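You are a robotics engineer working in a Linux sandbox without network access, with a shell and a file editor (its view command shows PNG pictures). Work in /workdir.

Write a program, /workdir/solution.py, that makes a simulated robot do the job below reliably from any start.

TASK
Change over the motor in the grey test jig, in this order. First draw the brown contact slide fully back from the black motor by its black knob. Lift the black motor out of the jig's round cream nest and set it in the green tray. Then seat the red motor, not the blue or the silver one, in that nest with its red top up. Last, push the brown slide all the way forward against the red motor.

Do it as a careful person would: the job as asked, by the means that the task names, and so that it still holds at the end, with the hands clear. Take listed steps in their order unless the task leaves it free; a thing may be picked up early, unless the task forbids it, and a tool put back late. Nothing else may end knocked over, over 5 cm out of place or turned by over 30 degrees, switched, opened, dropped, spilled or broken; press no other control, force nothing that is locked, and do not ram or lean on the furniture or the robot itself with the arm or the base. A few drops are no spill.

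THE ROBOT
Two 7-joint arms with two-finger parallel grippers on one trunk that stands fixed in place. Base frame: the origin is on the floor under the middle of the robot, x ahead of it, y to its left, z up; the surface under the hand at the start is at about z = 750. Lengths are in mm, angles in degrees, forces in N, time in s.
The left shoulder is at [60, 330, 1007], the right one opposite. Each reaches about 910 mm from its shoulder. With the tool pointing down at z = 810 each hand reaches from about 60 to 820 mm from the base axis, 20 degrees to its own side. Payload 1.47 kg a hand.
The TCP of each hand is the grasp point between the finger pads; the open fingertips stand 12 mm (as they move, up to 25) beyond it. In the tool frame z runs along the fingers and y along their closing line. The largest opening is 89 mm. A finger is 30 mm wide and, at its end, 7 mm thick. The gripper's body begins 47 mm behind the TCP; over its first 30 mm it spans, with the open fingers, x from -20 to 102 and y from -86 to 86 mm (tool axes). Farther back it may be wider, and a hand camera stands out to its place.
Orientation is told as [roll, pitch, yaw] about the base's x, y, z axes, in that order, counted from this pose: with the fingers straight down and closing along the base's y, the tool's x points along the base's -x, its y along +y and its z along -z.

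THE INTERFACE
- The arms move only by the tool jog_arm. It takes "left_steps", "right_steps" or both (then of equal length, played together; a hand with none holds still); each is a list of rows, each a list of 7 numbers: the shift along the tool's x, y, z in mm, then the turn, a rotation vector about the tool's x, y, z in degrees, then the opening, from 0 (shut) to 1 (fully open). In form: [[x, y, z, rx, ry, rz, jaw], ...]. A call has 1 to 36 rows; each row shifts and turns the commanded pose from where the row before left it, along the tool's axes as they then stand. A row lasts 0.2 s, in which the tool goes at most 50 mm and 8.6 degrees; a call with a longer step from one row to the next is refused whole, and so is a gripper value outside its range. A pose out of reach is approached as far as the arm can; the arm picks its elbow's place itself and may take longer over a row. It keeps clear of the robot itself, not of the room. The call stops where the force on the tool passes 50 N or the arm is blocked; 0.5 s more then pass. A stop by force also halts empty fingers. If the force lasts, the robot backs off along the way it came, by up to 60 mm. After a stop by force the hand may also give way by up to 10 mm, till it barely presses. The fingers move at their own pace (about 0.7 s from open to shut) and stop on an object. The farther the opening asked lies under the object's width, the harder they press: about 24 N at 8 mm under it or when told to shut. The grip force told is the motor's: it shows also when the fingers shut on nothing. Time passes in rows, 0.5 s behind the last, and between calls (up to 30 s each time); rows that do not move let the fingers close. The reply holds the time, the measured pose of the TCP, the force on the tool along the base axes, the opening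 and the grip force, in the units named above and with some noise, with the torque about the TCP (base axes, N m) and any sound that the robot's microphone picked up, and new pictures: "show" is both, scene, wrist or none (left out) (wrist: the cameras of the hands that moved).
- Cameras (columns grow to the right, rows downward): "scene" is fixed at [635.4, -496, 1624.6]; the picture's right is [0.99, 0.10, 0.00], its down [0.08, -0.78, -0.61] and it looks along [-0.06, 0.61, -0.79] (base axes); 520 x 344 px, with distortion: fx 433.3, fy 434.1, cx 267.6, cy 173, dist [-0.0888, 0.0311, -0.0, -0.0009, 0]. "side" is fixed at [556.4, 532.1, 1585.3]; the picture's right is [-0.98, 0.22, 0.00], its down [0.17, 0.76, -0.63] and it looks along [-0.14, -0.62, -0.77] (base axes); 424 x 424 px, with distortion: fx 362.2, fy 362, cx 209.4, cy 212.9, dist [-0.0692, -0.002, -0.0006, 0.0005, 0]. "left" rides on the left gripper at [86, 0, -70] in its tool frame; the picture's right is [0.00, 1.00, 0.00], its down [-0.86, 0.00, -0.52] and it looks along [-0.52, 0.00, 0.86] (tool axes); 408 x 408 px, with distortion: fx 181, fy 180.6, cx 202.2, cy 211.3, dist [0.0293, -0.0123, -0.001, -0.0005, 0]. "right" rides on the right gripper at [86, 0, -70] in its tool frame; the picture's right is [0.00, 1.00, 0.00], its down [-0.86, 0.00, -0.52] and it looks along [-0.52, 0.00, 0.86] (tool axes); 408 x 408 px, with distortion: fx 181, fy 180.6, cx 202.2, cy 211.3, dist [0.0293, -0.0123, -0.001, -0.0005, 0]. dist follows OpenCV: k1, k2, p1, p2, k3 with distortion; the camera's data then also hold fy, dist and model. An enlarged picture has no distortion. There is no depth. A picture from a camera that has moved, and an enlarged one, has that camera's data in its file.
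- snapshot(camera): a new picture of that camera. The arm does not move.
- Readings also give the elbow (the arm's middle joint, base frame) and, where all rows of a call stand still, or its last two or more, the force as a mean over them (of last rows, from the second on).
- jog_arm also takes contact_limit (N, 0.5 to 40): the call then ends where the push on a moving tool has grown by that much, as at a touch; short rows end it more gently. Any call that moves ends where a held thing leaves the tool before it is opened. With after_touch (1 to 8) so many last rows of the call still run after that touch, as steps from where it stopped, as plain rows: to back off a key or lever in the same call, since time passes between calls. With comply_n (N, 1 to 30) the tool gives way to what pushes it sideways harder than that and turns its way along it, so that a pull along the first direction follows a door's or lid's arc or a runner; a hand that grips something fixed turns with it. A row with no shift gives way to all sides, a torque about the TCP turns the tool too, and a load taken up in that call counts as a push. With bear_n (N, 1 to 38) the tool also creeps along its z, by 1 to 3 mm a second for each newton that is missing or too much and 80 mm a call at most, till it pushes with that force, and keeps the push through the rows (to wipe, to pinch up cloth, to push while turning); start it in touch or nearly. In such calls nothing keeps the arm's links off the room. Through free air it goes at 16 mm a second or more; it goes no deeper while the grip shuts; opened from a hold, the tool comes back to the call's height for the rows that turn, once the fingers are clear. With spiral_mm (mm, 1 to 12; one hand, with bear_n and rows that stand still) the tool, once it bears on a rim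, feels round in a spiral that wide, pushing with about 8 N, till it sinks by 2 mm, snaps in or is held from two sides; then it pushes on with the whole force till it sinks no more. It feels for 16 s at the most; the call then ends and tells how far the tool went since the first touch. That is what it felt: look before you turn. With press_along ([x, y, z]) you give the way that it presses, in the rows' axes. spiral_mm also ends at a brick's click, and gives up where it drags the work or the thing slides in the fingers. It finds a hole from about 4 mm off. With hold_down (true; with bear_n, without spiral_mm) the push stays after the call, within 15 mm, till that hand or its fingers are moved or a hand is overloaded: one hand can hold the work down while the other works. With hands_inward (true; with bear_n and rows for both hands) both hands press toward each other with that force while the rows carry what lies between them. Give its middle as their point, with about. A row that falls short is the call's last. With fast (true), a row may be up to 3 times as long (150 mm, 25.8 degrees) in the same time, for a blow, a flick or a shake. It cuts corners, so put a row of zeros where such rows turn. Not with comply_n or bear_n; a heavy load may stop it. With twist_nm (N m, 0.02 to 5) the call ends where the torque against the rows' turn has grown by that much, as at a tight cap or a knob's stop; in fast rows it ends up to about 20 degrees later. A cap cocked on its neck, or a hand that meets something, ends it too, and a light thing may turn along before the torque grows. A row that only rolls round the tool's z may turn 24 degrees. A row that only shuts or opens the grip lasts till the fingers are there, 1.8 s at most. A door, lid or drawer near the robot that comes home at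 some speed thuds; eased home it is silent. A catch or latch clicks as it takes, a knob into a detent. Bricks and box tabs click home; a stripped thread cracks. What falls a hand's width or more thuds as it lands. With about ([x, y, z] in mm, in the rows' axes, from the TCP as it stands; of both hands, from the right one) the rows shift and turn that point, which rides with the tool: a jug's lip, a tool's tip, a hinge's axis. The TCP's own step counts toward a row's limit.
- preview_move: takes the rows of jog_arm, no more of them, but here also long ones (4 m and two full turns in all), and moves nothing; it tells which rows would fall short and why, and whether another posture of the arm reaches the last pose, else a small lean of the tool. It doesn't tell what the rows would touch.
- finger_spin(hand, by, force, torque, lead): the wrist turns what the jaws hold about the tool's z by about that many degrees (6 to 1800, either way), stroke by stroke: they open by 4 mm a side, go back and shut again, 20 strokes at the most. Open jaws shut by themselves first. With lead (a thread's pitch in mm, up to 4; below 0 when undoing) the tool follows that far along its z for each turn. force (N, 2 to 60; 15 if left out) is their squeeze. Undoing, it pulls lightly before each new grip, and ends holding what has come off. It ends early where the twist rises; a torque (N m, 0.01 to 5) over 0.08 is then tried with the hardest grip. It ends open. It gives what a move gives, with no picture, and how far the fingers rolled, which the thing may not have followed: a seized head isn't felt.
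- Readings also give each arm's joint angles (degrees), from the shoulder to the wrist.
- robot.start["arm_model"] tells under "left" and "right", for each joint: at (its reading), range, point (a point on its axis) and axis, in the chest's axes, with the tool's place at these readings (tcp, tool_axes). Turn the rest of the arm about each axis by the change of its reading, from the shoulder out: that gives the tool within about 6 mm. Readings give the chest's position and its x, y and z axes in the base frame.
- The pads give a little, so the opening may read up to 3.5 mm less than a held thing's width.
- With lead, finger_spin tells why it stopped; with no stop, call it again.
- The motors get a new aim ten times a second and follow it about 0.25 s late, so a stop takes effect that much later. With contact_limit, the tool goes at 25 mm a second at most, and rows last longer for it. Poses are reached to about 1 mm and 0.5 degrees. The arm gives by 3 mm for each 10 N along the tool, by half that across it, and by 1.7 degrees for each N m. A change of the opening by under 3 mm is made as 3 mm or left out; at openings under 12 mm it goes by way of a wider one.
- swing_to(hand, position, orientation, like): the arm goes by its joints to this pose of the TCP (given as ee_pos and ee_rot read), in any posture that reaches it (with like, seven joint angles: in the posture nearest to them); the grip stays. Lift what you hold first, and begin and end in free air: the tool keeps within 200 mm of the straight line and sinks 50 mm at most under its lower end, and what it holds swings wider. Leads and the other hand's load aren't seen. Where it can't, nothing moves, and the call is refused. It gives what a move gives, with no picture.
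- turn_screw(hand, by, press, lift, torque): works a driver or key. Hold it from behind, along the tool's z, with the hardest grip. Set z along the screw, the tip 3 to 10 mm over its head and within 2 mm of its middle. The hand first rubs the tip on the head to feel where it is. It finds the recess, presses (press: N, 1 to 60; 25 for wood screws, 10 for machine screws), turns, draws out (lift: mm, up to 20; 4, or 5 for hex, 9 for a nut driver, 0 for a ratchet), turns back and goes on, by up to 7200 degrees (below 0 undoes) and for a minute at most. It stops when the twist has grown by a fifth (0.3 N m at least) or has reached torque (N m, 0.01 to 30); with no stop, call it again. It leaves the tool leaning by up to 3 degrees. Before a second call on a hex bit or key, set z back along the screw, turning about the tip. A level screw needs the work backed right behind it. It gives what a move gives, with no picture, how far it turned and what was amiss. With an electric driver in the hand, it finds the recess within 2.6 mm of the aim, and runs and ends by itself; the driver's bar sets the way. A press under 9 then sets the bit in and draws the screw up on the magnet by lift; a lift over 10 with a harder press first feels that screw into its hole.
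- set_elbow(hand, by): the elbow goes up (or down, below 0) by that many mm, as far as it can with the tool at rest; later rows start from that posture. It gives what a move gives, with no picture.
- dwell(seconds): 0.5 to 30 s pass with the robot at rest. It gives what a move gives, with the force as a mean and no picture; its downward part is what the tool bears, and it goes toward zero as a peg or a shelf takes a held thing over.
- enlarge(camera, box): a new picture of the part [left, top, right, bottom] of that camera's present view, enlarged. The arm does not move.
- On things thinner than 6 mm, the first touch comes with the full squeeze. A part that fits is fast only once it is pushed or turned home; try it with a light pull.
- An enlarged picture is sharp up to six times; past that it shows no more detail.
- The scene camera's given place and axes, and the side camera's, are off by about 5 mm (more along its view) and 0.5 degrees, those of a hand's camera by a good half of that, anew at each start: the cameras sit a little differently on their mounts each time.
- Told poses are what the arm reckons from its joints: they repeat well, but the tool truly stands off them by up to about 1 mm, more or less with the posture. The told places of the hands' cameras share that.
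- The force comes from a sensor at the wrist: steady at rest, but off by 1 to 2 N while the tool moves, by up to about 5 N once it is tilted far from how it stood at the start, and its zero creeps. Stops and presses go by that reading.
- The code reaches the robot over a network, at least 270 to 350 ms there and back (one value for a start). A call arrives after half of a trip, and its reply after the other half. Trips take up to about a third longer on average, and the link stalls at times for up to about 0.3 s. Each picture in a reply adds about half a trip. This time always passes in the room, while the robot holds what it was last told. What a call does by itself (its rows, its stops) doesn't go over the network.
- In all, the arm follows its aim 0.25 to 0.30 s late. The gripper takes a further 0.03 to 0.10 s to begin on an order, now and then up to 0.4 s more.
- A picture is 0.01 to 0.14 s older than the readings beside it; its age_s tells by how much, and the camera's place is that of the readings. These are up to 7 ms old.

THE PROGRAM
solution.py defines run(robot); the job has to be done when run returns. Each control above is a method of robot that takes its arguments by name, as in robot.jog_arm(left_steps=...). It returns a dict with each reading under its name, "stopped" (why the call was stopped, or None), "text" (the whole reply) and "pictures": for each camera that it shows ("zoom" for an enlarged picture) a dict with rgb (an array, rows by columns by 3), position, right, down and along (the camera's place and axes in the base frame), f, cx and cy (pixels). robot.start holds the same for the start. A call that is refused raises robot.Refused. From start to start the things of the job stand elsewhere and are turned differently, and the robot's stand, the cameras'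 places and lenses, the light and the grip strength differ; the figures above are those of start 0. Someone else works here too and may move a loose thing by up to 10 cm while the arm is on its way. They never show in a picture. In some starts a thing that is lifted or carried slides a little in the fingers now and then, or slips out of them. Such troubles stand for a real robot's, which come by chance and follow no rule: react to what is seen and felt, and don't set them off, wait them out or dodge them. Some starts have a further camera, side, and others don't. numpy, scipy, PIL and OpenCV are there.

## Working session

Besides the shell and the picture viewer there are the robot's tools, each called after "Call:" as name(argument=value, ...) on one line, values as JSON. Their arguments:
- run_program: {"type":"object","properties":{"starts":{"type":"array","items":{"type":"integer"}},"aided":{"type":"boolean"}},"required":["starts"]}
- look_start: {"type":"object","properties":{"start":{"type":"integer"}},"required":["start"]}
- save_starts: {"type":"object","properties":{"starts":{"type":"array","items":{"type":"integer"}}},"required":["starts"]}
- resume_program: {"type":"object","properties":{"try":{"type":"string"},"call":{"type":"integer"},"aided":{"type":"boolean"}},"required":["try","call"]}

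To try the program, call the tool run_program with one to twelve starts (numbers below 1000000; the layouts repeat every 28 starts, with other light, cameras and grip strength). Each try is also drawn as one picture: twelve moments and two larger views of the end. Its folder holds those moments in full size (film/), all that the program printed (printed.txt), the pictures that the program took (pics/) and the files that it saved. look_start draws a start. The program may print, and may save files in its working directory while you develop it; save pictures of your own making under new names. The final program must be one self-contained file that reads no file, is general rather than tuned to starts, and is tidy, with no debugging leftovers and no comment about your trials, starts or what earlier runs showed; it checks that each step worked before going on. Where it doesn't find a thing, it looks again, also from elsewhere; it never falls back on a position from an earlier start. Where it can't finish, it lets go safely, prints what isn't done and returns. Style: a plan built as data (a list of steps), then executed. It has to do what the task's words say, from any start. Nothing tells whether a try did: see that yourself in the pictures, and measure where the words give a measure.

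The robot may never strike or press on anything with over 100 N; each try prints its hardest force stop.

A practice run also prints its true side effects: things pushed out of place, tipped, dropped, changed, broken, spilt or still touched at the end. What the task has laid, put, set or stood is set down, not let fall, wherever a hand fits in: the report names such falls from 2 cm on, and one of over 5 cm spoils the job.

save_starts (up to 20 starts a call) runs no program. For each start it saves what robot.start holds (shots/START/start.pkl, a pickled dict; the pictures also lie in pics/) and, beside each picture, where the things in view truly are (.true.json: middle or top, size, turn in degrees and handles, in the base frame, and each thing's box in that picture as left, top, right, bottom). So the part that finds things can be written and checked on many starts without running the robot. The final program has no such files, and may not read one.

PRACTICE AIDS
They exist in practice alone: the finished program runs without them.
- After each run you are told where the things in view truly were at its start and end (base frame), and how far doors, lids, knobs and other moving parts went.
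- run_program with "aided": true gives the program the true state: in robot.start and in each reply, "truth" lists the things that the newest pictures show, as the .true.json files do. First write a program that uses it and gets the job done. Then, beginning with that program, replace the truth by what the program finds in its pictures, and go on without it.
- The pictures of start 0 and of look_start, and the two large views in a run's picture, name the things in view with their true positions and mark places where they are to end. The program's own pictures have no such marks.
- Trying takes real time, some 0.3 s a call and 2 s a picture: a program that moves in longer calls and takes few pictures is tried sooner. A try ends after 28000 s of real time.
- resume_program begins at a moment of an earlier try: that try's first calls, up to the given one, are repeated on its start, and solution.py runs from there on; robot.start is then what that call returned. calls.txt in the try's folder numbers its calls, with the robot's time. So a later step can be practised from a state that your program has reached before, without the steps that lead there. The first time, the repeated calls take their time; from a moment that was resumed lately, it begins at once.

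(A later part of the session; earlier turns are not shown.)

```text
truly, at the start (base frame, mm): run test jig contact slide middle [565.0, -80.0, 815.0], slid to 36.0 (shut 0.0, open 36.0); nutless brushless motor middle [546.0, -30.0, 802.0], turned -90.0 degrees; tested motor tray top [817.0, -18.0, 754.0], turned -96.0 degrees; nutless brushless motor middle [416.0, 135.0, 758.0], turned -96.0 degrees; run test jig nest top [565.0, -30.0, 797.0], turned -90.0 degrees; run test jig throttle dial middle [460.0, -190.0, 798.0], turned to 0.0 degrees (shut 0.0, open 150.0); motor rotor middle [435.0, 133.0, 774.0], turned to 0.0 degrees (shut 0.0, open 360.0); motor rotor middle [565.0, -30.0, 817.0], turned to 0.0 degrees (shut 0.0, open 360.0); motor rotor middle [524.0, 129.0, 774.0], turned to 0.0 degrees (shut 0.0, open 360.0); spare test lead middle [767.0, -260.0, 1117.0], turned -90.0 degrees; untested motor tray middle [460.0, 162.0, 757.0], turned -90.0 degrees; spare test lead middle [767.0, -290.0, 1107.0], turned -90.0 degrees; motor rotor middle [522.0, 192.0, 774.0], turned to 0.0 degrees (shut 0.0, open 360.0); nutless brushless motor middle [505.0, 127.0, 758.0], turned -85.0 degrees; spare test lead middle [767.0, -320.0, 1097.0], turned -90.0 degrees; clip lead middle [362.0, -370.0, 725.0]
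truly, at the end (base frame, mm): run test jig contact slide middle [565.0, -80.0, 815.0], slid to 36.0 (shut 0.0, open 36.0); nutless brushless motor middle [796.0, -17.0, 759.0], turned -82.0 degrees; tested motor tray top [817.0, -18.0, 754.0], turned -96.0 degrees; nutless brushless motor middle [547.0, -30.0, 802.0], turned -92.0 degrees; run test jig nest top [565.0, -30.0, 797.0], turned -90.0 degrees; motor rotor middle [522.0, 192.0, 774.0], turned to -0.0 degrees (shut 0.0, open 360.0); untested motor tray middle [460.0, 162.0, 757.0], turned -90.0 degrees; nutless brushless motor middle [503.0, 192.0, 758.0], turned -91.0 degrees; motor rotor middle [524.0, 129.0, 774.0], turned to -0.0 degrees (shut 0.0, open 360.0); nutless brushless motor middle [505.0, 127.0, 758.0], turned -85.0 degrees; motor tray pack middle [508.0, 400.0, 715.0], turned -90.0 degrees; clip lead middle [382.0, -397.0, 729.0]; clip lead middle [371.0, -382.0, 726.0]; clip lead middle [362.0, -370.0, 725.0]; run test jig throttle dial middle [460.0, -190.0, 798.0], turned to 0.0 degrees (shut 0.0, open 150.0); motor rotor middle [566.0, -30.0, 817.0], turned to 3.6 degrees (shut 0.0, open 360.0)
truly, parts that move: run test jig contact slide slides from 0 (shut) to 36 (open) mm: 36 at the start, -0 to 36 on the way, 36 at the end; run test jig throttle dial turns from 0 (shut) to 150 (open) degrees: 0 at the start, 0 to 0 on the way, 0 at the end; motor rotor turns from 0 (shut) to 360 (open) degrees: 0 at the start, -0.3 to 0 on the way, -0.3 at the end; motor rotor turns from 0 (shut) to 360 (open) degrees: 0 at the start, 0 to 0.8 on the way, 0.8 at the end; motor rotor turns from 0 (shut) to 360 (open) degrees: 0 at the start, 0 to 0 on the way, -0 at the end; motor rotor turns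 from 0 (shut) to 360 (open) degrees: 0 at the start, 0 to 0 on the way, -0 at the end; motor rotor turns from 0 (shut) to 360 (open) degrees: 2.4 at the start, 2.4 to 2.4 on the way, 2.4 at the end; motor rotor turns from 0 (shut) to 360 (open) degrees: 2.4 at the start, 2.4 to 2.4 on the way, 2.4 at the end
Done: find the jig
Done: draw the slide back
Done: set the black motor in the green tray
  a move ended early: stopped in row 5 (left hand): the held thing left the tool; the commanded pose is now the measured one
  the red motor has shifted in the fingers
Done: seat the red motor in the nest
Done: push the slide forward
Done: take the hands clear

start 32030: the program ran to its end; ended at 252 s after 108 calls; force stops 0; side effects: none; picture: runs/033_start32030/film.png
truly, at the start (base frame, mm): run test jig contact slide middle [565.0, -80.0, 815.0], slid to 36.0 (shut 0.0, open 36.0); nutless brushless motor middle [546.0, -30.0, 802.0], turned -90.0 degrees; tested motor tray top [792.0, -18.0, 754.0], turned -90.0 degrees; nutless brushless motor middle [416.0, 135.0, 758.0], turned -96.0 degrees; run test jig nest top [565.0, -30.0, 797.0], turned -90.0 degrees; run test jig throttle dial middle [460.0, -190.0, 798.0], turned to 0.0 degrees (shut 0.0, open 150.0); motor rotor middle [565.0, -30.0, 817.0], turned to 0.0 degrees (shut 0.0, open 360.0); motor rotor middle [435.0, 133.0, 774.0], turned to 0.0 degrees (shut 0.0, open 360.0); motor rotor middle [522.0, 192.0, 774.0], turned to 0.0 degrees (shut 0.0, open 360.0); motor rotor middle [524.0, 129.0, 774.0], turned to 0.0 degrees (shut 0.0, open 360.0); untested motor tray middle [460.0, 162.0, 757.0], turned -90.0 degrees; nutless brushless motor middle [503.0, 192.0, 758.0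], turned -91.0 degrees; nutless brushless motor middle [505.0, 127.0, 758.0], turned -85.0 degrees; clip lead middle [362.0, -370.0, 725.0]; clip lead middle [371.0, -382.0, 726.0]; clip lead middle [382.0, -397.0, 729.0]
truly, at the end (base frame, mm): run test jig contact slide middle [565.0, -80.0, 815.0], slid to 36.0 (shut 0.0, open 36.0); nutless brushless motor middle [774.0, -18.0, 759.0], turned -80.0 degrees; tested motor tray top [792.0, -18.0, 754.0], turned -90.0 degrees; nutless brushless motor middle [547.0, -30.0, 802.0], turned -90.0 degrees; run test jig nest top [565.0, -30.0, 797.0], turned -90.0 degrees; motor rotor middle [522.0, 192.0, 774.0], turned to -0.0 degrees (shut 0.0, open 360.0); untested motor tray middle [460.0, 162.0, 757.0], turned -90.0 degrees; nutless brushless motor middle [503.0, 192.0, 758.0], turned -91.0 degrees; motor rotor middle [524.0, 129.0, 774.0], turned to -0.0 degrees (shut 0.0, open 360.0); nutless brushless motor middle [505.0, 127.0, 758.0], turned -85.0 degrees; motor tray pack middle [508.0, 400.0, 715.0], turned -90.0 degrees; clip lead middle [382.0, -397.0, 729.0]; clip lead middle [371.0, -382.0, 726.0]; clip lead middle [362.0, -370.0, 725.0]; run test jig throttle dial middle [460.0, -190.0, 798.0], turned to 0.0 degrees (shut 0.0, open 150.0); motor rotor middle [566.0, -30.0, 817.0], turned to -0.8 degrees (shut 0.0, open 360.0)
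truly, parts that move: run test jig contact slide slides from 0 (shut) to 36 (open) mm: 36 at the start, -0 to 36 on the way, 36 at the end; run test jig throttle dial turns from 0 (shut) to 150 (open) degrees: 0 at the start, 0 to 0 on the way, 0 at the end; motor rotor turns from 0 (shut) to 360 (open) degrees: 0 at the start, 0 to 0 on the way, 0 at the end; motor rotor turns from 0 (shut) to 360 (open) degrees: 0 at the start, 0 to 0.1 on the way, 0.1 at the end; motor rotor turns from 0 (shut) to 360 (open) degrees: 0 at the start, 0 to 0 on the way, -0 at the end; motor rotor turns from 0 (shut) to 360 (open) degrees: 0 at the start, 0 to 0 on the way, -0 at the end; motor rotor turns from 0 (shut) to 360 (open) degrees: 1.4 at the start, -0.8 to 1.4 on the way, -0.8 at the end; motor rotor turns from 0 (shut) to 360 (open) degrees: 1.3 at the start, 1.3 to 1.3 on the way, 1.3 at the end
Done: find the jig
Done: draw the slide back
Done: set the black motor in the green tray
Done: seat the red motor in the nest
Done: push the slide forward
Done: take the hands clear

start 33011: the program ran to its end; ended at 252 s after 107 calls; force stops 0; side effects: none; picture: runs/033_start33011/film.png
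truly, at the start (base frame, mm): run test jig contact slide middle [565.0, -80.0, 815.0], slid to 36.0 (shut 0.0, open 36.0); nutless brushless motor middle [546.0, -30.0, 802.0], turned -90.0 degrees; tested motor tray top [864.0, 42.0, 754.0], turned -135.0 degrees; nutless brushless motor middle [416.0, 135.0, 758.0], turned -96.0 degrees; run test jig nest top [565.0, -30.0, 797.0], turned -90.0 degrees; run test jig throttle dial middle [460.0, -190.0, 798.0], turned to 0.0 degrees (shut 0.0, open 150.0); motor rotor middle [435.0, 133.0, 774.0], turned to 0.0 degrees (shut 0.0, open 360.0); motor rotor middle [565.0, -30.0, 817.0], turned to 0.0 degrees (shut 0.0, open 360.0); motor rotor middle [522.0, 192.0, 774.0], turned to 0.0 degrees (shut 0.0, open 360.0); motor rotor middle [524.0, 129.0, 774.0], turned to 0.0 degrees (shut 0.0, open 360.0); untested motor tray middle [460.0, 162.0, 757.0], turned -90.0 degrees; nutless brushless motor middle [503.0, 192.0, 758.0], turned -91.0 degrees; nutless brushless motor middle [505.0, 127.0, 758.0], turned -85.0 degrees; spare test lead middle [767.0, -260.0, 1117.0], turned -90.0 degrees; spare test lead middle [767.0, -290.0, 1107.0], turned -90.0 degrees; spare test lead middle [767.0, -320.0, 1097.0], turned -90.0 degrees
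truly, at the end (base frame, mm): run test jig contact slide middle [565.0, -80.0, 815.0], slid to 36.0 (shut 0.0, open 36.0); nutless brushless motor middle [843.0, 38.0, 759.0], turned -77.0 degrees; tested motor tray top [864.0, 42.0, 754.0], turned -135.0 degrees; nutless brushless motor middle [547.0, -30.0, 802.0], turned -91.0 degrees; run test jig nest top [565.0, -30.0, 797.0], turned -90.0 degrees; motor rotor middle [522.0, 192.0, 774.0], turned to 0.0 degrees (shut 0.0, open 360.0); untested motor tray middle [460.0, 162.0, 757.0], turned -90.0 degrees; nutless brushless motor middle [503.0, 192.0, 758.0], turned -91.0 degrees; motor rotor middle [524.0, 129.0, 774.0], turned to 0.0 degrees (shut 0.0, open 360.0); nutless brushless motor middle [505.0, 127.0, 758.0], turned -85.0 degrees; motor tray pack middle [508.0, 400.0, 715.0], turned -90.0 degrees; clip lead middle [382.0, -397.0, 729.0]; clip lead middle [371.0, -382.0, 726.0]; clip lead middle [362.0, -370.0, 725.0]; run test jig throttle dial middle [460.0, -190.0, 798.0], turned to 0.0 degrees (shut 0.0, open 150.0); motor rotor middle [566.0, -31.0, 817.0], turned to -0.3 degrees (shut 0.0, open 360.0)
truly, parts that move: run test jig contact slide slides from 0 (shut) to 36 (open) mm: 36 at the start, -0 to 36 on the way, 36 at the end; run test jig throttle dial turns from 0 (shut) to 150 (open) degrees: 0 at the start, 0 to 0 on the way, 0 at the end; motor rotor turns from 0 (shut) to 360 (open) degrees: 0 at the start, 0 to 0 on the way, 0 at the end; motor rotor turns from 0 (shut) to 360 (open) degrees: 0 at the start, 0 to 0 on the way, 0 at the end; motor rotor turns from 0 (shut) to 360 (open) degrees: 0 at the start, 0 to 0 on the way, 0 at the end; motor rotor turns from 0 (shut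) to 360 (open) degrees: 0 at the start, 0 to 0 on the way, 0 at the end; motor rotor turns from 0 (shut) to 360 (open) degrees: 0 at the start, 0 to 0 on the way, 0 at the end; motor rotor turns from 0 (shut) to 360 (open) degrees: 0.1 at the start, 0.1 to 0.1 on the way, 0.1 at the end
Done: find the jig
Done: draw the slide back
Done: set the black motor in the green tray
Done: seat the red motor in the nest
Done: push the slide forward
Done: take the hands clear

start 34005: the program ran to its end; ended at 262 s after 114 calls; force stops 0; side effects: none; picture: runs/033_start34005/film.png
truly, at the start (base frame, mm): run test jig contact slide middle [615.0, -80.0, 815.0], slid to 36.0 (shut 0.0, open 36.0); nutless brushless motor middle [596.0, -30.0, 802.0], turned -90.0 degrees; tested motor tray top [874.0, 25.0, 754.0], turned -107.0 degrees; nutless brushless motor middle [466.0, 135.0, 758.0], turned -96.0 degrees; run test jig nest top [615.0, -30.0, 797.0], turned -90.0 degrees; motor rotor middle [485.0, 133.0, 774.0], turned to 0.0 degrees (shut 0.0, open 360.0); untested motor tray middle [510.0, 162.0, 757.0], turned -90.0 degrees; motor rotor middle [574.0, 129.0, 774.0], turned to 0.0 degrees (shut 0.0, open 360.0); motor rotor middle [572.0, 192.0, 774.0], turned to 0.0 degrees (shut 0.0, open 360.0); nutless brushless motor middle [555.0, 127.0, 758.0], turned -85.0 degrees; nutless brushless motor middle [553.0, 192.0, 758.0], turned -91.0 degrees; motor rotor middle [615.0, -30.0, 817.0], turned to 0.0 degrees (shut 0.0, open 360.0); run test jig throttle dial middle [510.0, -190.0, 798.0], turned to 0.0 degrees (shut 0.0, open 150.0); motor tray pack middle [558.0, 400.0, 715.0], turned -90.0 degrees; clip lead middle [412.0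, -370.0, 725.0]
truly, at the end (base frame, mm): run test jig contact slide middle [615.0, -80.0, 815.0], slid to 36.0 (shut 0.0, open 36.0); nutless brushless motor middle [842.0, 29.0, 759.0], turned -78.0 degrees; tested motor tray top [874.0, 25.0, 754.0], turned -107.0 degrees; nutless brushless motor middle [597.0, -29.0, 802.0], turned -92.0 degrees; run test jig nest top [615.0, -30.0, 797.0], turned -90.0 degrees; untested motor tray middle [510.0, 162.0, 757.0], turned -90.0 degrees; motor rotor middle [572.0, 192.0, 774.0], turned to -0.0 degrees (shut 0.0, open 360.0); nutless brushless motor middle [553.0, 192.0, 758.0], turned -91.0 degrees; motor rotor middle [574.0, 129.0, 774.0], turned to -0.0 degrees (shut 0.0, open 360.0); nutless brushless motor middle [555.0, 127.0, 758.0], turned -85.0 degrees; motor tray pack middle [558.0, 400.0, 715.0], turned -90.0 degrees; clip lead middle [412.0, -370.0, 725.0]; clip lead middle [421.0, -382.0, 726.0]; clip lead middle [432.0, -397.0, 729.0]; run test jig throttle dial middle [510.0, -190.0, 798.0], turned to 0.0 degrees (shut 0.0, open 150.0); motor rotor middle [616.0, -30.0, 817.0], turned to 1.1 degrees (shut 0.0, open 360.0)
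truly, parts that move: run test jig contact slide slides from 0 (shut) to 36 (open) mm: 36 at the start, -0 to 36 on the way, 36 at the end; motor rotor turns from 0 (shut) to 360 (open) degrees: 0 at the start, 0 to 0 on the way, 0 at the end; motor rotor turns from 0 (shut) to 360 (open) degrees: 0 at the start, 0 to 0 on the way, -0 at the end; motor rotor turns from 0 (shut) to 360 (open) degrees: 0 at the start, 0 to 0 on the way, -0 at the end; motor rotor turns from 0 (shut) to 360 (open) degrees: 0 at the start, 0 to 0.1 on the way, 0.1 at the end; run test jig throttle dial turns from 0 (shut) to 150 (open) degrees: 0 at the start, 0 to 0 on the way, 0 at the end; motor rotor turns from 0 (shut) to 360 (open) degrees: 0.1 at the start, 0.1 to 0.1 on the way, 0.1 at the end; motor rotor turns from 0 (shut) to 360 (open) degrees: -0.3 at the start, -0.3 to -0.3 on the way, -0.3 at the end
Done: find the jig
Done: draw the slide back
Done: set the black motor in the green tray
Done: seat the red motor in the nest
Done: push the slide forward
Done: take the hands clear

start 35003: the program ran to its end; ended at 249 s after 107 calls; force stops 0; side effects: none; picture: runs/033_start35003/film.png
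truly, at the start (base frame, mm): run test jig contact slide middle [565.0, -80.0, 815.0], slid to 36.0 (shut 0.0, open 36.0); nutless brushless motor middle [546.0, -30.0, 802.0], turned -90.0 degrees; tested motor tray top [807.0, 90.0, 754.0], turned 174.0 degrees; nutless brushless motor middle [416.0, 135.0, 758.0], turned -96.0 degrees; run test jig nest top [565.0, -30.0, 797.0], turned -90.0 degrees; run test jig throttle dial middle [460.0, -190.0, 798.0], turned to 0.0 degrees (shut 0.0, open 150.0); motor rotor middle [435.0, 133.0, 774.0], turned to 0.0 degrees (shut 0.0, open 360.0); motor rotor middle [522.0, 192.0, 774.0], turned to 0.0 degrees (shut 0.0, open 360.0); motor rotor middle [524.0, 129.0, 774.0], turned to 0.0 degrees (shut 0.0, open 360.0); untested motor tray middle [460.0, 162.0, 757.0], turned -90.0 degrees; nutless brushless motor middle [503.0, 192.0, 758.0], turned -91.0 degrees; nutless brushless motor middle [505.0, 127.0, 758.0], turned -85.0 degrees; motor rotor middle [565.0, -30.0, 817.0], turned to 0.0 degrees (shut 0.0, open 360.0); motor tray pack middle [508.0, 400.0, 715.0], turned -90.0 degrees; spare test lead middle [767.0, -260.0, 1117.0], turned -90.0 degrees; spare test lead middle [767.0, -290.0, 1107.0], turned -90.0 degrees
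truly, at the end (base frame, mm): run test jig contact slide middle [565.0, -80.0, 815.0], slid to 36.0 (shut 0.0, open 36.0); nutless brushless motor middle [795.0, 84.0, 759.0], turned -68.0 degrees; tested motor tray top [807.0, 90.0, 754.0], turned 174.0 degrees; nutless brushless motor middle [547.0, -30.0, 802.0], turned -91.0 degrees; run test jig nest top [565.0, -30.0, 797.0], turned -90.0 degrees; motor rotor middle [522.0, 192.0, 774.0], turned to -0.0 degrees (shut 0.0, open 360.0); untested motor tray middle [460.0, 162.0, 757.0], turned -90.0 degrees; nutless brushless motor middle [503.0, 192.0, 758.0], turned -91.0 degrees; motor rotor middle [524.0, 129.0, 774.0], turned to -0.0 degrees (shut 0.0, open 360.0); nutless brushless motor middle [505.0, 127.0, 758.0], turned -85.0 degrees; motor tray pack middle [508.0, 400.0, 715.0], turned -90.0 degrees; clip lead middle [382.0, -397.0, 729.0]; clip lead middle [371.0, -382.0, 726.0]; clip lead middle [362.0, -370.0, 725.0]; run test jig throttle dial middle [460.0, -190.0, 798.0], turned to 0.0 degrees (shut 0.0, open 150.0); motor rotor middle [566.0, -30.0, 817.0], turned to 0.5 degrees (shut 0.0, open 360.0)
truly, parts that move: run test jig contact slide slides from 0 (shut) to 36 (open) mm: 36 at the start, -0 to 36 on the way, 36 at the end; run test jig throttle dial turns from 0 (shut) to 150 (open) degrees: 0 at the start, 0 to 0 on the way, 0 at the end; motor rotor turns from 0 (shut) to 360 (open) degrees: 0 at the start, 0 to 0.1 on the way, 0.1 at the end; motor rotor turns from 0 (shut) to 360 (open) degrees: 0 at the start, 0 to 0 on the way, -0 at the end; motor rotor turns from 0 (shut) to 360 (open) degrees: 0 at the start, 0 to 0 on the way, -0 at the end; motor rotor turns from 0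 (shut) to 360 (open) degrees: 0 at the start, 0 to 0.1 on the way, 0.1 at the end; motor rotor turns from 0 (shut) to 360 (open) degrees: 0.1 at the start, 0.1 to 0.1 on the way, 0.1 at the end; motor rotor turns from 0 (shut) to 360 (open) degrees: 0 at the start, 0 to 0 on the way, 0 at the end
Done: find the jig
Done: draw the slide back
Done: set the black motor in the green tray
Done: seat the red motor in the nest
Done: push the slide forward
Done: take the hands clear

start 36016: the program ran to its end; ended at 292 s after 126 calls; force stops 0; side effects: none; picture: runs/033_start36016/film.png
truly, at the start (base frame, mm): run test jig contact slide middle [615.0, -80.0, 815.0], slid to 36.0 (shut 0.0, open 36.0); nutless brushless motor middle [596.0, -30.0, 802.0], turned -90.0 degrees; tested motor tray top [858.0, 10.0, 754.0], turned -8.0 degrees; nutless brushless motor middle [466.0, 135.0, 758.0], turned -96.0 degrees; run test jig nest top [615.0, -30.0, 797.0], turned -90.0 degrees; motor rotor middle [485.0, 133.0, 774.0], turned to 0.0 degrees (shut 0.0, open 360.0); run test jig throttle dial middle [510.0, -190.0, 798.0], turned to 0.0 degrees (shut 0.0, open 150.0); untested motor tray middle [510.0, 162.0, 757.0], turned -90.0 degrees; motor rotor middle [574.0, 129.0, 774.0], turned to 0.0 degrees (shut 0.0, open 360.0); motor rotor middle [572.0, 192.0, 774.0], turned to 0.0 degrees (shut 0.0, open 360.0); nutless brushless motor middle [555.0, 127.0, 758.0], turned -85.0 degrees; motor rotor middle [615.0, -30.0, 817.0], turned to 0.0 degrees (shut 0.0, open 360.0); nutless brushless motor middle [553.0, 192.0, 758.0], turned -91.0 degrees; clip lead middle [412.0, -370.0, 725.0]; clip lead middle [421.0, -382.0, 726.0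]; clip lead middle [432.0, -397.0, 729.0]
truly, at the end (base frame, mm): run test jig contact slide middle [615.0, -80.0, 815.0], slid to 36.0 (shut 0.0, open 36.0); nutless brushless motor middle [838.0, 10.0, 759.0], turned -79.0 degrees; tested motor tray top [858.0, 10.0, 754.0], turned -8.0 degrees; nutless brushless motor middle [597.0, -31.0, 802.0], turned -92.0 degrees; run test jig nest top [615.0, -30.0, 797.0], turned -90.0 degrees; untested motor tray middle [510.0, 162.0, 757.0], turned -90.0 degrees; motor rotor middle [572.0, 192.0, 774.0], turned to 0.0 degrees (shut 0.0, open 360.0); nutless brushless motor middle [553.0, 192.0, 758.0], turned -91.0 degrees; motor rotor middle [574.0, 129.0, 774.0], turned to 0.0 degrees (shut 0.0, open 360.0); nutless brushless motor middle [555.0, 127.0, 758.0], turned -85.0 degrees; motor tray pack middle [558.0, 400.0, 715.0], turned -90.0 degrees; clip lead middle [412.0, -370.0, 725.0]; clip lead middle [421.0, -382.0, 726.0]; clip lead middle [432.0, -397.0, 729.0]; run test jig throttle dial middle [510.0, -190.0, 798.0], turned to 0.0 degrees (shut 0.0, open 150.0); motor rotor middle [616.0, -31.0, 817.0], turned to -1.6 degrees (shut 0.0, open 360.0)
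truly, parts that move: run test jig contact slide slides from 0 (shut) to 36 (open) mm: 36 at the start, -0 to 36 on the way, 36 at the end; motor rotor turns from 0 (shut) to 360 (open) degrees: 0 at the start, -0.1 to 0 on the way, -0.1 at the end; run test jig throttle dial turns from 0 (shut) to 150 (open) degrees: 0 at the start, 0 to 0 on the way, 0 at the end; motor rotor turns from 0 (shut) to 360 (open) degrees: 0 at the start, 0 to 0 on the way, 0 at the end; motor rotor turns from 0 (shut) to 360 (open) degrees: 0 at the start, 0 to 0 on the way, 0 at the end; motor rotor turns from 0 (shut) to 360 (open) degrees: 0 at the start, -0.1 to 0 on the way, -0.1 at the end; motor rotor turns from 0 (shut) to 360 (open) degrees: -0.1 at the start, -0.1 to -0.1 on the way, -0.1 at the end; motor rotor turns from 0 (shut) to 360 (open) degrees: 2.3 at the start, 2.3 to 2.3 on the way, 2.3 at the end
Done: find the jig
Done: draw the slide back
Done: set the black motor in the green tray
  a move ended early: stopped in row 12 (left hand): the held thing left the tool; the commanded pose is now the measured one
Done: seat the red motor in the nest
Done: push the slide forward
Done: take the hands clear

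start 37003: the program ran to its end; ended at 254 s after 108 calls; force stops 0; side effects: none; picture: runs/033_start37003/film.png
truly, at the start (base frame, mm): run test jig contact slide middle [565.0, -80.0, 815.0], slid to 36.0 (shut 0.0, open 36.0); nutless brushless motor middle [546.0, -30.0, 802.0], turned -90.0 degrees; tested motor tray top [855.0, 29.0, 754.0], turned 142.0 degrees; nutless brushless motor middle [416.0, 135.0, 758.0], turned -96.0 degrees; run test jig nest top [565.0, -30.0, 797.0], turned -90.0 degrees; run test jig throttle dial middle [460.0, -190.0, 798.0], turned to 0.0 degrees (shut 0.0, open 150.0); motor rotor middle [565.0, -30.0, 817.0], turned to 0.0 degrees (shut 0.0, open 360.0); motor rotor middle [435.0, 133.0, 774.0], turned to 0.0 degrees (shut 0.0, open 360.0); untested motor tray middle [460.0, 162.0, 757.0], turned -90.0 degrees; motor rotor middle [524.0, 129.0, 774.0], turned to 0.0 degrees (shut 0.0, open 360.0); motor rotor middle [522.0, 192.0, 774.0], turned to 0.0 degrees (shut 0.0, open 360.0); nutless brushless motor middle [505.0, 127.0, 758.0], turned -85.0 degrees; nutless brushless motor middle [503.0, 192.0, 758.0], turned -91.0 degrees; spare test lead middle [767.0, -260.0, 1117.0], turned -90.0 degrees; spare test lead middle [767.0, -290.0, 1107.0], turned -90.0 degrees; clip lead middle [362.0, -370.0, 725.0]
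truly, at the end (base frame, mm): run test jig contact slide middle [565.0, -80.0, 815.0], slid to 36.0 (shut 0.0, open 36.0); nutless brushless motor middle [834.0, 22.0, 759.0], turned -68.0 degrees; tested motor tray top [855.0, 29.0, 754.0], turned 142.0 degrees; nutless brushless motor middle [547.0, -31.0, 802.0], turned -90.0 degrees; run test jig nest top [565.0, -30.0, 797.0], turned -90.0 degrees; motor rotor middle [522.0, 192.0, 774.0], turned to -0.0 degrees (shut 0.0, open 360.0); untested motor tray middle [460.0, 162.0, 757.0], turned -90.0 degrees; nutless brushless motor middle [503.0, 192.0, 758.0], turned -91.0 degrees; motor rotor middle [524.0, 129.0, 774.0], turned to 0.0 degrees (shut 0.0, open 360.0); nutless brushless motor middle [505.0, 127.0, 758.0], turned -85.0 degrees; motor tray pack middle [508.0, 400.0, 715.0], turned -90.0 degrees; clip lead middle [382.0, -397.0, 729.0]; clip lead middle [371.0, -382.0, 726.0]; clip lead middle [362.0, -370.0, 725.0]; run test jig throttle dial middle [460.0, -190.0, 798.0], turned to 0.0 degrees (shut 0.0, open 150.0); motor rotor middle [566.0, -31.0, 817.0], turned to -1.0 degrees (shut 0.0, open 360.0)
truly, parts that move: run test jig contact slide slides from 0 (shut) to 36 (open) mm: 36 at the start, -0 to 36 on the way, 36 at the end; run test jig throttle dial turns from 0 (shut) to 150 (open) degrees: 0 at the start, 0 to 0 on the way, 0 at the end; motor rotor turns from 0 (shut) to 360 (open) degrees: 0 at the start, 0 to 0.2 on the way, 0.2 at the end; motor rotor turns from 0 (shut) to 360 (open) degrees: 0 at the start, 0 to 0 on the way, 0 at the end; motor rotor turns from 0 (shut) to 360 (open) degrees: 0 at the start, 0 to 0 on the way, 0 at the end; motor rotor turns from 0 (shut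) to 360 (open) degrees: 0 at the start, 0 to 0 on the way, -0 at the end; motor rotor turns from 0 (shut) to 360 (open) degrees: 0.2 at the start, 0.1 to 0.2 on the way, 0.1 at the end; motor rotor turns from 0 (shut) to 360 (open) degrees: 0.2 at the start, 0.2 to 0.2 on the way, 0.2 at the end
Done: find the jig
Done: draw the slide back
Done: set the black motor in the green tray
Done: seat the red motor in the nest
Done: push the slide forward
Done: take the hands clear

start 38015: the program ran to its end; ended at 256 s after 110 calls; force stops 0; side effects: none; picture: runs/033_start38015/film.png
truly, at the start (base frame, mm): run test jig contact slide middle [565.0, -80.0, 815.0], slid to 36.0 (shut 0.0, open 36.0); nutless brushless motor middle [546.0, -30.0, 802.0], turned -90.0 degrees; tested motor tray top [815.0, 72.0, 754.0], turned 98.0 degrees; nutless brushless motor middle [416.0, 135.0, 758.0], turned -96.0 degrees; run test jig nest top [565.0, -30.0, 797.0], turned -90.0 degrees; run test jig throttle dial middle [460.0, -190.0, 798.0], turned to 0.0 degrees (shut 0.0, open 150.0); motor rotor middle [435.0, 133.0, 774.0], turned to 0.0 degrees (shut 0.0, open 360.0); motor rotor middle [565.0, -30.0, 817.0], turned to 0.0 degrees (shut 0.0, open 360.0); clip lead middle [362.0, -370.0, 725.0]; clip lead middle [371.0, -382.0, 726.0]; clip lead middle [382.0, -397.0, 729.0]; motor rotor middle [524.0, 129.0, 774.0], turned to 0.0 degrees (shut 0.0, open 360.0); untested motor tray middle [460.0, 162.0, 757.0], turned -90.0 degrees; motor rotor middle [522.0, 192.0, 774.0], turned to 0.0 degrees (shut 0.0, open 360.0); nutless brushless motor middle [505.0, 127.0, 758.0], turned -85.0 degrees; spare test lead middle [767.0, -260.0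, 1117.0], turned -90.0 degrees
truly, at the end (base frame, mm): run test jig contact slide middle [565.0, -80.0, 815.0], slid to 36.0 (shut 0.0, open 36.0); nutless brushless motor middle [795.0, 67.0, 759.0], turned -70.0 degrees; tested motor tray top [815.0, 72.0, 754.0], turned 98.0 degrees; nutless brushless motor middle [546.0, -29.0, 802.0], turned -92.0 degrees; run test jig nest top [565.0, -30.0, 797.0], turned -90.0 degrees; motor rotor middle [522.0, 192.0, 774.0], turned to 0.0 degrees (shut 0.0, open 360.0); untested motor tray middle [460.0, 162.0, 757.0], turned -90.0 degrees; nutless brushless motor middle [503.0, 192.0, 758.0], turned -91.0 degrees; motor rotor middle [524.0, 129.0, 774.0], turned to 0.0 degrees (shut 0.0, open 360.0); nutless brushless motor middle [505.0, 127.0, 758.0], turned -85.0 degrees; motor tray pack middle [508.0, 400.0, 715.0], turned -90.0 degrees; clip lead middle [382.0, -397.0, 729.0]; clip lead middle [371.0, -382.0, 726.0]; clip lead middle [362.0, -370.0, 725.0]; run test jig throttle dial middle [460.0, -190.0, 798.0], turned to 0.0 degrees (shut 0.0, open 150.0); motor rotor middle [565.0, -30.0, 817.0], turned to 0.5 degrees (shut 0.0, open 360.0)
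truly, parts that move: run test jig contact slide slides from 0 (shut) to 36 (open) mm: 36 at the start, -0 to 36 on the way, 36 at the end; run test jig throttle dial turns from 0 (shut) to 150 (open) degrees: 0 at the start, 0 to 0 on the way, 0 at the end; motor rotor turns from 0 (shut) to 360 (open) degrees: 0 at the start, 0 to 0 on the way, -0 at the end; motor rotor turns from 0 (shut) to 360 (open) degrees: 0 at the start, 0 to 0.5 on the way, 0.5 at the end; motor rotor turns from 0 (shut) to 360 (open) degrees: 0 at the start, 0 to 0 on the way, 0 at the end; motor rotor turns from 0 (shut) to 360 (open) degrees: 0 at the start, 0 to 0 on the way, 0 at the end; motor rotor turns from 0 (shut) to 360 (open) degrees: 0.2 at the start, 0.2 to 0.2 on the way, 0.2 at the end; motor rotor turns from 0 (shut) to 360 (open) degrees: 0.2 at the start, 0.2 to 0.2 on the way, 0.2 at the end
Done: find the jig
Done: draw the slide back
Done: set the black motor in the green tray
Done: seat the red motor in the nest
Done: push the slide forward
Done: take the hands clear

start 39005: the program ran to its end; ended at 246 s after 109 calls; force stops 0; side effects: none; picture: runs/033_start39005/film.png
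truly, at the start (base frame, mm): run test jig contact slide middle [565.0, -80.0, 815.0], slid to 36.0 (shut 0.0, open 36.0); nutless brushless motor middle [546.0, -30.0, 802.0], turned -90.0 degrees; tested motor tray top [828.0, -52.0, 754.0], turned 117.0 degrees; nutless brushless motor middle [416.0, 135.0, 758.0], turned -96.0 degrees; run test jig nest top [565.0, -30.0, 797.0], turned -90.0 degrees; run test jig throttle dial middle [460.0, -190.0, 798.0], turned to 0.0 degrees (shut 0.0, open 150.0); motor rotor middle [565.0, -30.0, 817.0], turned to 0.0 degrees (shut 0.0, open 360.0); motor rotor middle [435.0, 133.0, 774.0], turned to 0.0 degrees (shut 0.0, open 360.0); clip lead middle [362.0, -370.0, 725.0]; clip lead middle [371.0, -382.0, 726.0]; motor rotor middle [524.0, 129.0, 774.0], turned to 0.0 degrees (shut 0.0, open 360.0); untested motor tray middle [460.0, 162.0, 757.0], turned -90.0 degrees; spare test lead middle [767.0, -260.0, 1117.0], turned -90.0 degrees; clip lead middle [382.0, -397.0, 729.0]; motor rotor middle [522.0, 192.0, 774.0], turned to 0.0 degrees (shut 0.0, open 360.0); spare test lead middle [767.0, -290.0, 1107.0], turned -90.0 degrees
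truly, at the end (base frame, mm): run test jig contact slide middle [565.0, -80.0, 815.0], slid to 36.0 (shut 0.0, open 36.0); nutless brushless motor middle [809.0, -54.0, 759.0], turned -78.0 degrees; tested motor tray top [828.0, -52.0, 754.0], turned 117.0 degrees; nutless brushless motor middle [547.0, -30.0, 802.0], turned -91.0 degrees; run test jig nest top [565.0, -30.0, 797.0], turned -90.0 degrees; motor rotor middle [522.0, 192.0, 774.0], turned to -0.0 degrees (shut 0.0, open 360.0); untested motor tray middle [460.0, 162.0, 757.0], turned -90.0 degrees; nutless brushless motor middle [503.0, 192.0, 758.0], turned -91.0 degrees; motor rotor middle [524.0, 129.0, 774.0], turned to -0.0 degrees (shut 0.0, open 360.0); nutless brushless motor middle [505.0, 127.0, 758.0], turned -85.0 degrees; motor tray pack middle [508.0, 400.0, 715.0], turned -90.0 degrees; clip lead middle [382.0, -397.0, 729.0]; clip lead middle [371.0, -382.0, 726.0]; clip lead middle [362.0, -370.0, 725.0]; run test jig throttle dial middle [460.0, -190.0, 798.0], turned to 0.0 degrees (shut 0.0, open 150.0); motor rotor middle [566.0, -30.0, 817.0], turned to -0.0 degrees (shut 0.0, open 360.0)
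truly, parts that move: run test jig contact slide slides from 0 (shut) to 36 (open) mm: 36 at the start, -0 to 36 on the way, 36 at the end; run test jig throttle dial turns from 0 (shut) to 150 (open) degrees: 0 at the start, 0 to 0 on the way, 0 at the end; motor rotor turns from 0 (shut) to 360 (open) degrees: 0 at the start, 0 to 0.1 on the way, 0.1 at the end; motor rotor turns from 0 (shut) to 360 (open) degrees: 0 at the start, 0 to 0 on the way, 0 at the end; motor rotor turns from 0 (shut) to 360 (open) degrees: 0 at the start, 0 to 0 on the way, -0 at the end; motor rotor turns from 0 (shut) to 360 (open) degrees: 0 at the start, 0 to 0 on the way, -0 at the end; motor rotor turns from 0 (shut) to 360 (open) degrees: 0.1 at the start, 0.1 to 0.1 on the way, 0.1 at the end; motor rotor turns from 0 (shut) to 360 (open) degrees: -0.5 at the start, -0.5 to -0.5 on the way, -0.5 at the end
Done: find the jig
Done: draw the slide back
Done: set the black motor in the green tray
Done: seat the red motor in the nest
Done: push the slide forward
Done: take the hands clear
```

View /workdir/runs/033_start31021/film.png

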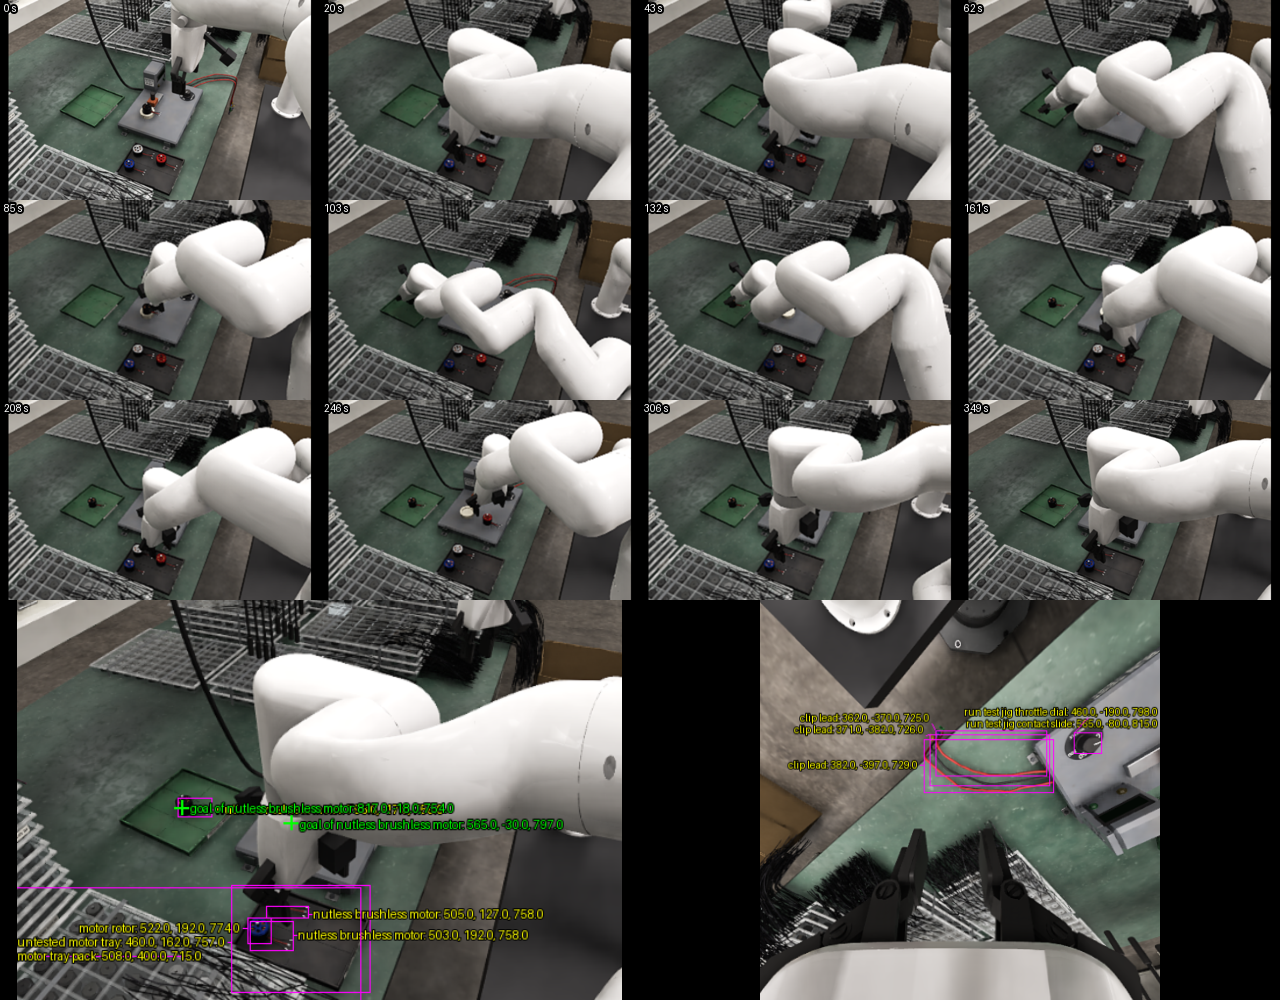

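View /workdir/runs/033_start30012/film.png

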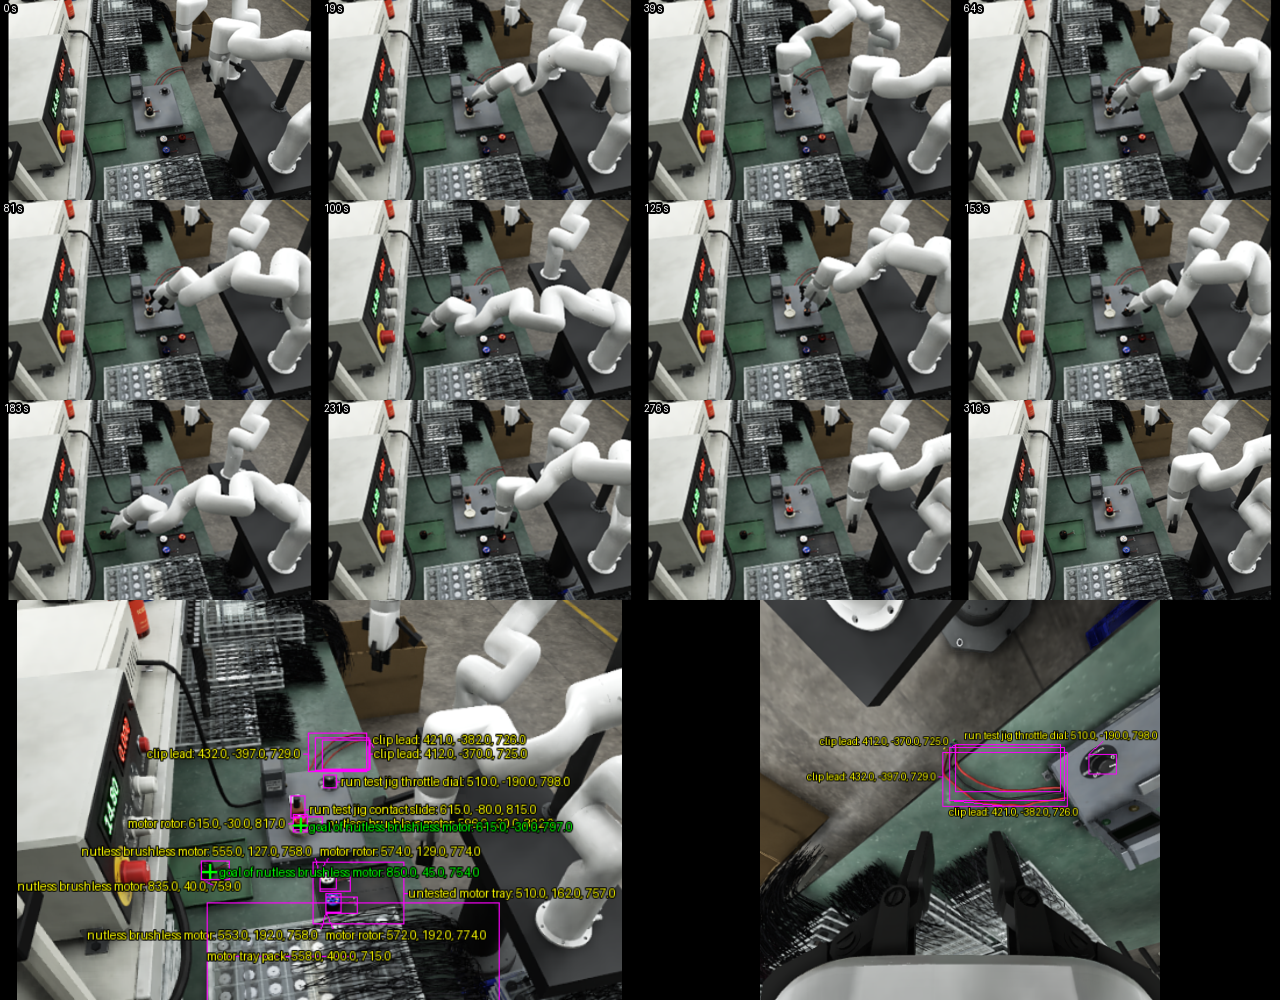

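```bash
cd /workdir && cp solution.py dev/solution_v6_12of12.py && rm -rf dev/src_v6 && cp -r src dev/src_v6 && ls runs/033_start31021 runs/033_start31021/pics | head -80; sed -n 60,148p runs/033_start31021/calls.txt | cut -c1-200
```

```text
runs/033_start31021:
calls.txt
film
film.png
pics
printed.txt
solution.py

runs/033_start31021/pics:
000_left.json
000_left.png
000_right.json
000_right.png
000_scene.json
000_scene.png
000_side.json
000_side.png
004_left.json
004_left.png
006_zoom.json
006_zoom.png
009_zoom.json
009_zoom.png
011_zoom.json
011_zoom.png
031_zoom.json
031_zoom.png
035_zoom.json
035_zoom.png
038_left.json
038_left.png
040_zoom.json
040_zoom.png
045_zoom.json
045_zoom.png
048_zoom.json
048_zoom.png
053_zoom.json
053_zoom.png
061_zoom.json
061_zoom.png
062_left.json
062_left.png
071_zoom.json
071_zoom.png
073_zoom.json
073_zoom.png
076_zoom.json
076_zoom.png
080_left.json
080_left.png
082_left.json
082_left.png
085_left.json
085_left.png
087_zoom.json
087_zoom.png
090_zoom.json
090_zoom.png
092_zoom.json
092_zoom.png
097_zoom.json
097_zoom.png
107_zoom.json
107_zoom.png
109_zoom.json
109_zoom.png
112_zoom.json
112_zoom.png
117_zoom.json
117_zoom.png
123_zoom.json
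123_zoom.png
134_zoom.json
134_zoom.png
138_zoom.json
138_zoom.png
140_zoom.json
140_zoom.png
145_zoom.json
60 135.7 s jog_arm
61 136.1 s snapshot
62 139.8 s jog_arm
63 140.2 s snapshot
64 144.2 s jog_arm
65 144.6 s enlarge
66 149.4 s jog_arm
67 149.8 s enlarge
68 154.5 s jog_arm
69 154.9 s enlarge
70 161.1 s preview_move
71 162.7 s jog_arm
72 167.0 s jog_arm
73 167.5 s enlarge
74 171.5 s jog_arm
75 172.8 s jog_arm
76 174.7 s jog_arm
77 176.3 s jog_arm
78 178.4 s jog_arm
79 182.9 s jog_arm
80 184.4 s jog_arm
81 184.8 s enlarge
82 189.5 s jog_arm
83 189.9 s enlarge
84 194.7 s jog_arm
85 195.1 s enlarge
86 201.9 s preview_move
87 203.4 s jog_arm
88 208.1 s jog_arm
89 208.5 s enlarge
90 212.4 s jog_arm
91 214.0 s jog_arm
92 215.9 s jog_arm
93 221.5 s jog_arm
94 221.9 s enlarge
95 222.7 s preview_move
96 224.0 s jog_arm
97 227.2 s jog_arm
98 228.6 s jog_arm
99 230.6 s jog_arm
100 231.9 s jog_arm
101 234.1 s jog_arm
102 238.5 s jog_arm
103 240.0 s jog_arm
104 240.4 s enlarge
105 241.9 s set_elbow
106 246.5 s jog_arm
107 246.9 s enlarge
108 251.7 s jog_arm
109 252.0 s enlarge
110 258.0 s preview_move
111 259.6 s jog_arm
112 264.1 s jog_arm
113 264.5 s enlarge
114 268.4 s jog_arm
115 269.8 s jog_arm
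116 271.3 s jog_arm
117 274.3 s jog_arm
118 275.6 s jog_arm
119 278.8 s jog_arm
120 280.5 s jog_arm
121 282.7 s jog_arm
122 287.2 s jog_arm
123 288.8 s jog_arm
124 289.2 s enlarge
125 294.0 s jog_arm
126 294.4 s enlarge
127 299.2 s jog_arm
128 299.7 s enlarge
129 301.3 s set_elbow
130 306.4 s jog_arm
131 309.8 s jog_arm
132 311.1 s set_elbow
133 312.9 s jog_arm
134 315.6 s jog_arm
135 317.2 s jog_arm
136 322.8 s jog_arm
137 324.1 s jog_arm
138 326.1 s jog_arm
139 330.3 s jog_arm
140 331.9 s set_elbow
141 335.8 s jog_arm
142 336.1 s enlarge
143 337.5 s set_elbow
144 341.1 s jog_arm
145 341.5 s enlarge
146 343.6 s set_elbow
147 347.4 s jog_arm
148 348.7 s jog_arm
```

```bash
cd /workdir && cat > /tmp/m.py <<'E'
import glob
from PIL import Image, ImageDraw
runs=sorted(glob.glob('runs/033_start*'))
W=320
im=Image.new('RGB',(4*W,3*W))
for i,r in enumerate(runs):
    p=sorted(glob.glob(r+'/pics/*_zoom.png'))[-1]
    t=Image.open(p).convert('RGB').resize((W,W))
    ImageDraw.Draw(t).text((4,4),r[-5:],fill='yellow')
    im.paste(t,(i%4*W,i//4*W))
im.save('/tmp/ends.png')
E
python /tmp/m.py; ls runs/033_start30012/pics/*.png | tr '\n' ' '; sed -n 38,70p runs/033_start30012/calls.txt | tr '\n' ';'
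```

```text
runs/033_start30012/pics/000_left.png runs/033_start30012/pics/000_right.png runs/033_start30012/pics/000_scene.png runs/033_start30012/pics/000_side.png runs/033_start30012/pics/005_left.png runs/033_start30012/pics/007_zoom.png runs/033_start30012/pics/010_zoom.png runs/033_start30012/pics/012_zoom.png runs/033_start30012/pics/032_zoom.png runs/033_start30012/pics/034_zoom.png runs/033_start30012/pics/037_left.png runs/033_start30012/pics/039_zoom.png runs/033_start30012/pics/044_zoom.png runs/033_start30012/pics/046_zoom.png runs/033_start30012/pics/054_zoom.png runs/033_start30012/pics/061_zoom.png runs/033_start30012/pics/073_left.png runs/033_start30012/pics/076_zoom.png runs/033_start30012/pics/079_zoom.png runs/033_start30012/pics/082_zoom.png runs/033_start30012/pics/087_zoom.png runs/033_start30012/pics/094_left.png runs/033_start30012/pics/102_zoom.png runs/033_start30012/pics/105_zoom.png runs/033_start30012/pics/107_zoom.png runs/033_start30012/pics/110_left.png runs/033_start30012/pics/112_left.png runs/033_start30012/pics/115_left.png runs/033_start30012/pics/118_zoom.png runs/033_start30012/pics/120_zoom.png runs/033_start30012/pics/124_zoom.png runs/033_start30012/pics/130_zoom.png runs/033_start30012/pics/136_zoom.png runs/033_start30012/pics/144_zoom.png runs/033_start30012/pics/147_zoom.png runs/033_start30012/pics/149_zoom.png runs/033_start30012/pics/165_zoom.png runs/033_start30012/pics/168_zoom.png 38 82.5 s set_elbow;39 86.8 s jog_arm;40 87.1 s enlarge;41 91.0 s jog_arm;42 92.3 s jog_arm;43 94.0 s jog_arm;44 99.6 s jog_arm;45 100.0 s enlarge;46 100.5 s preview_move;47 101.8 s jog_arm;48 108.8 s jog_arm;49 110.1 s jog_arm;50 112.0 s jog_arm;51 113.3 s jog_arm;52 115.5 s jog_arm;53 118.9 s jog_arm;54 120.3 s jog_arm;55 120.7 s snapshot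;56 125.2 s jog_arm;57 125.6 s enlarge;58 127.0 s set_elbow;59 131.5 s jog_arm;60 131.8 s enlarge;61 136.4 s jog_arm;62 136.8 s enlarge;63 142.7 s preview_move;64 144.2 s jog_arm;65 148.9 s jog_arm;66 149.2 s enlarge;67 153.1 s jog_arm;68 154.4 s jog_arm;69 155.9 s jog_arm;70 163.0 s jog_arm;
```

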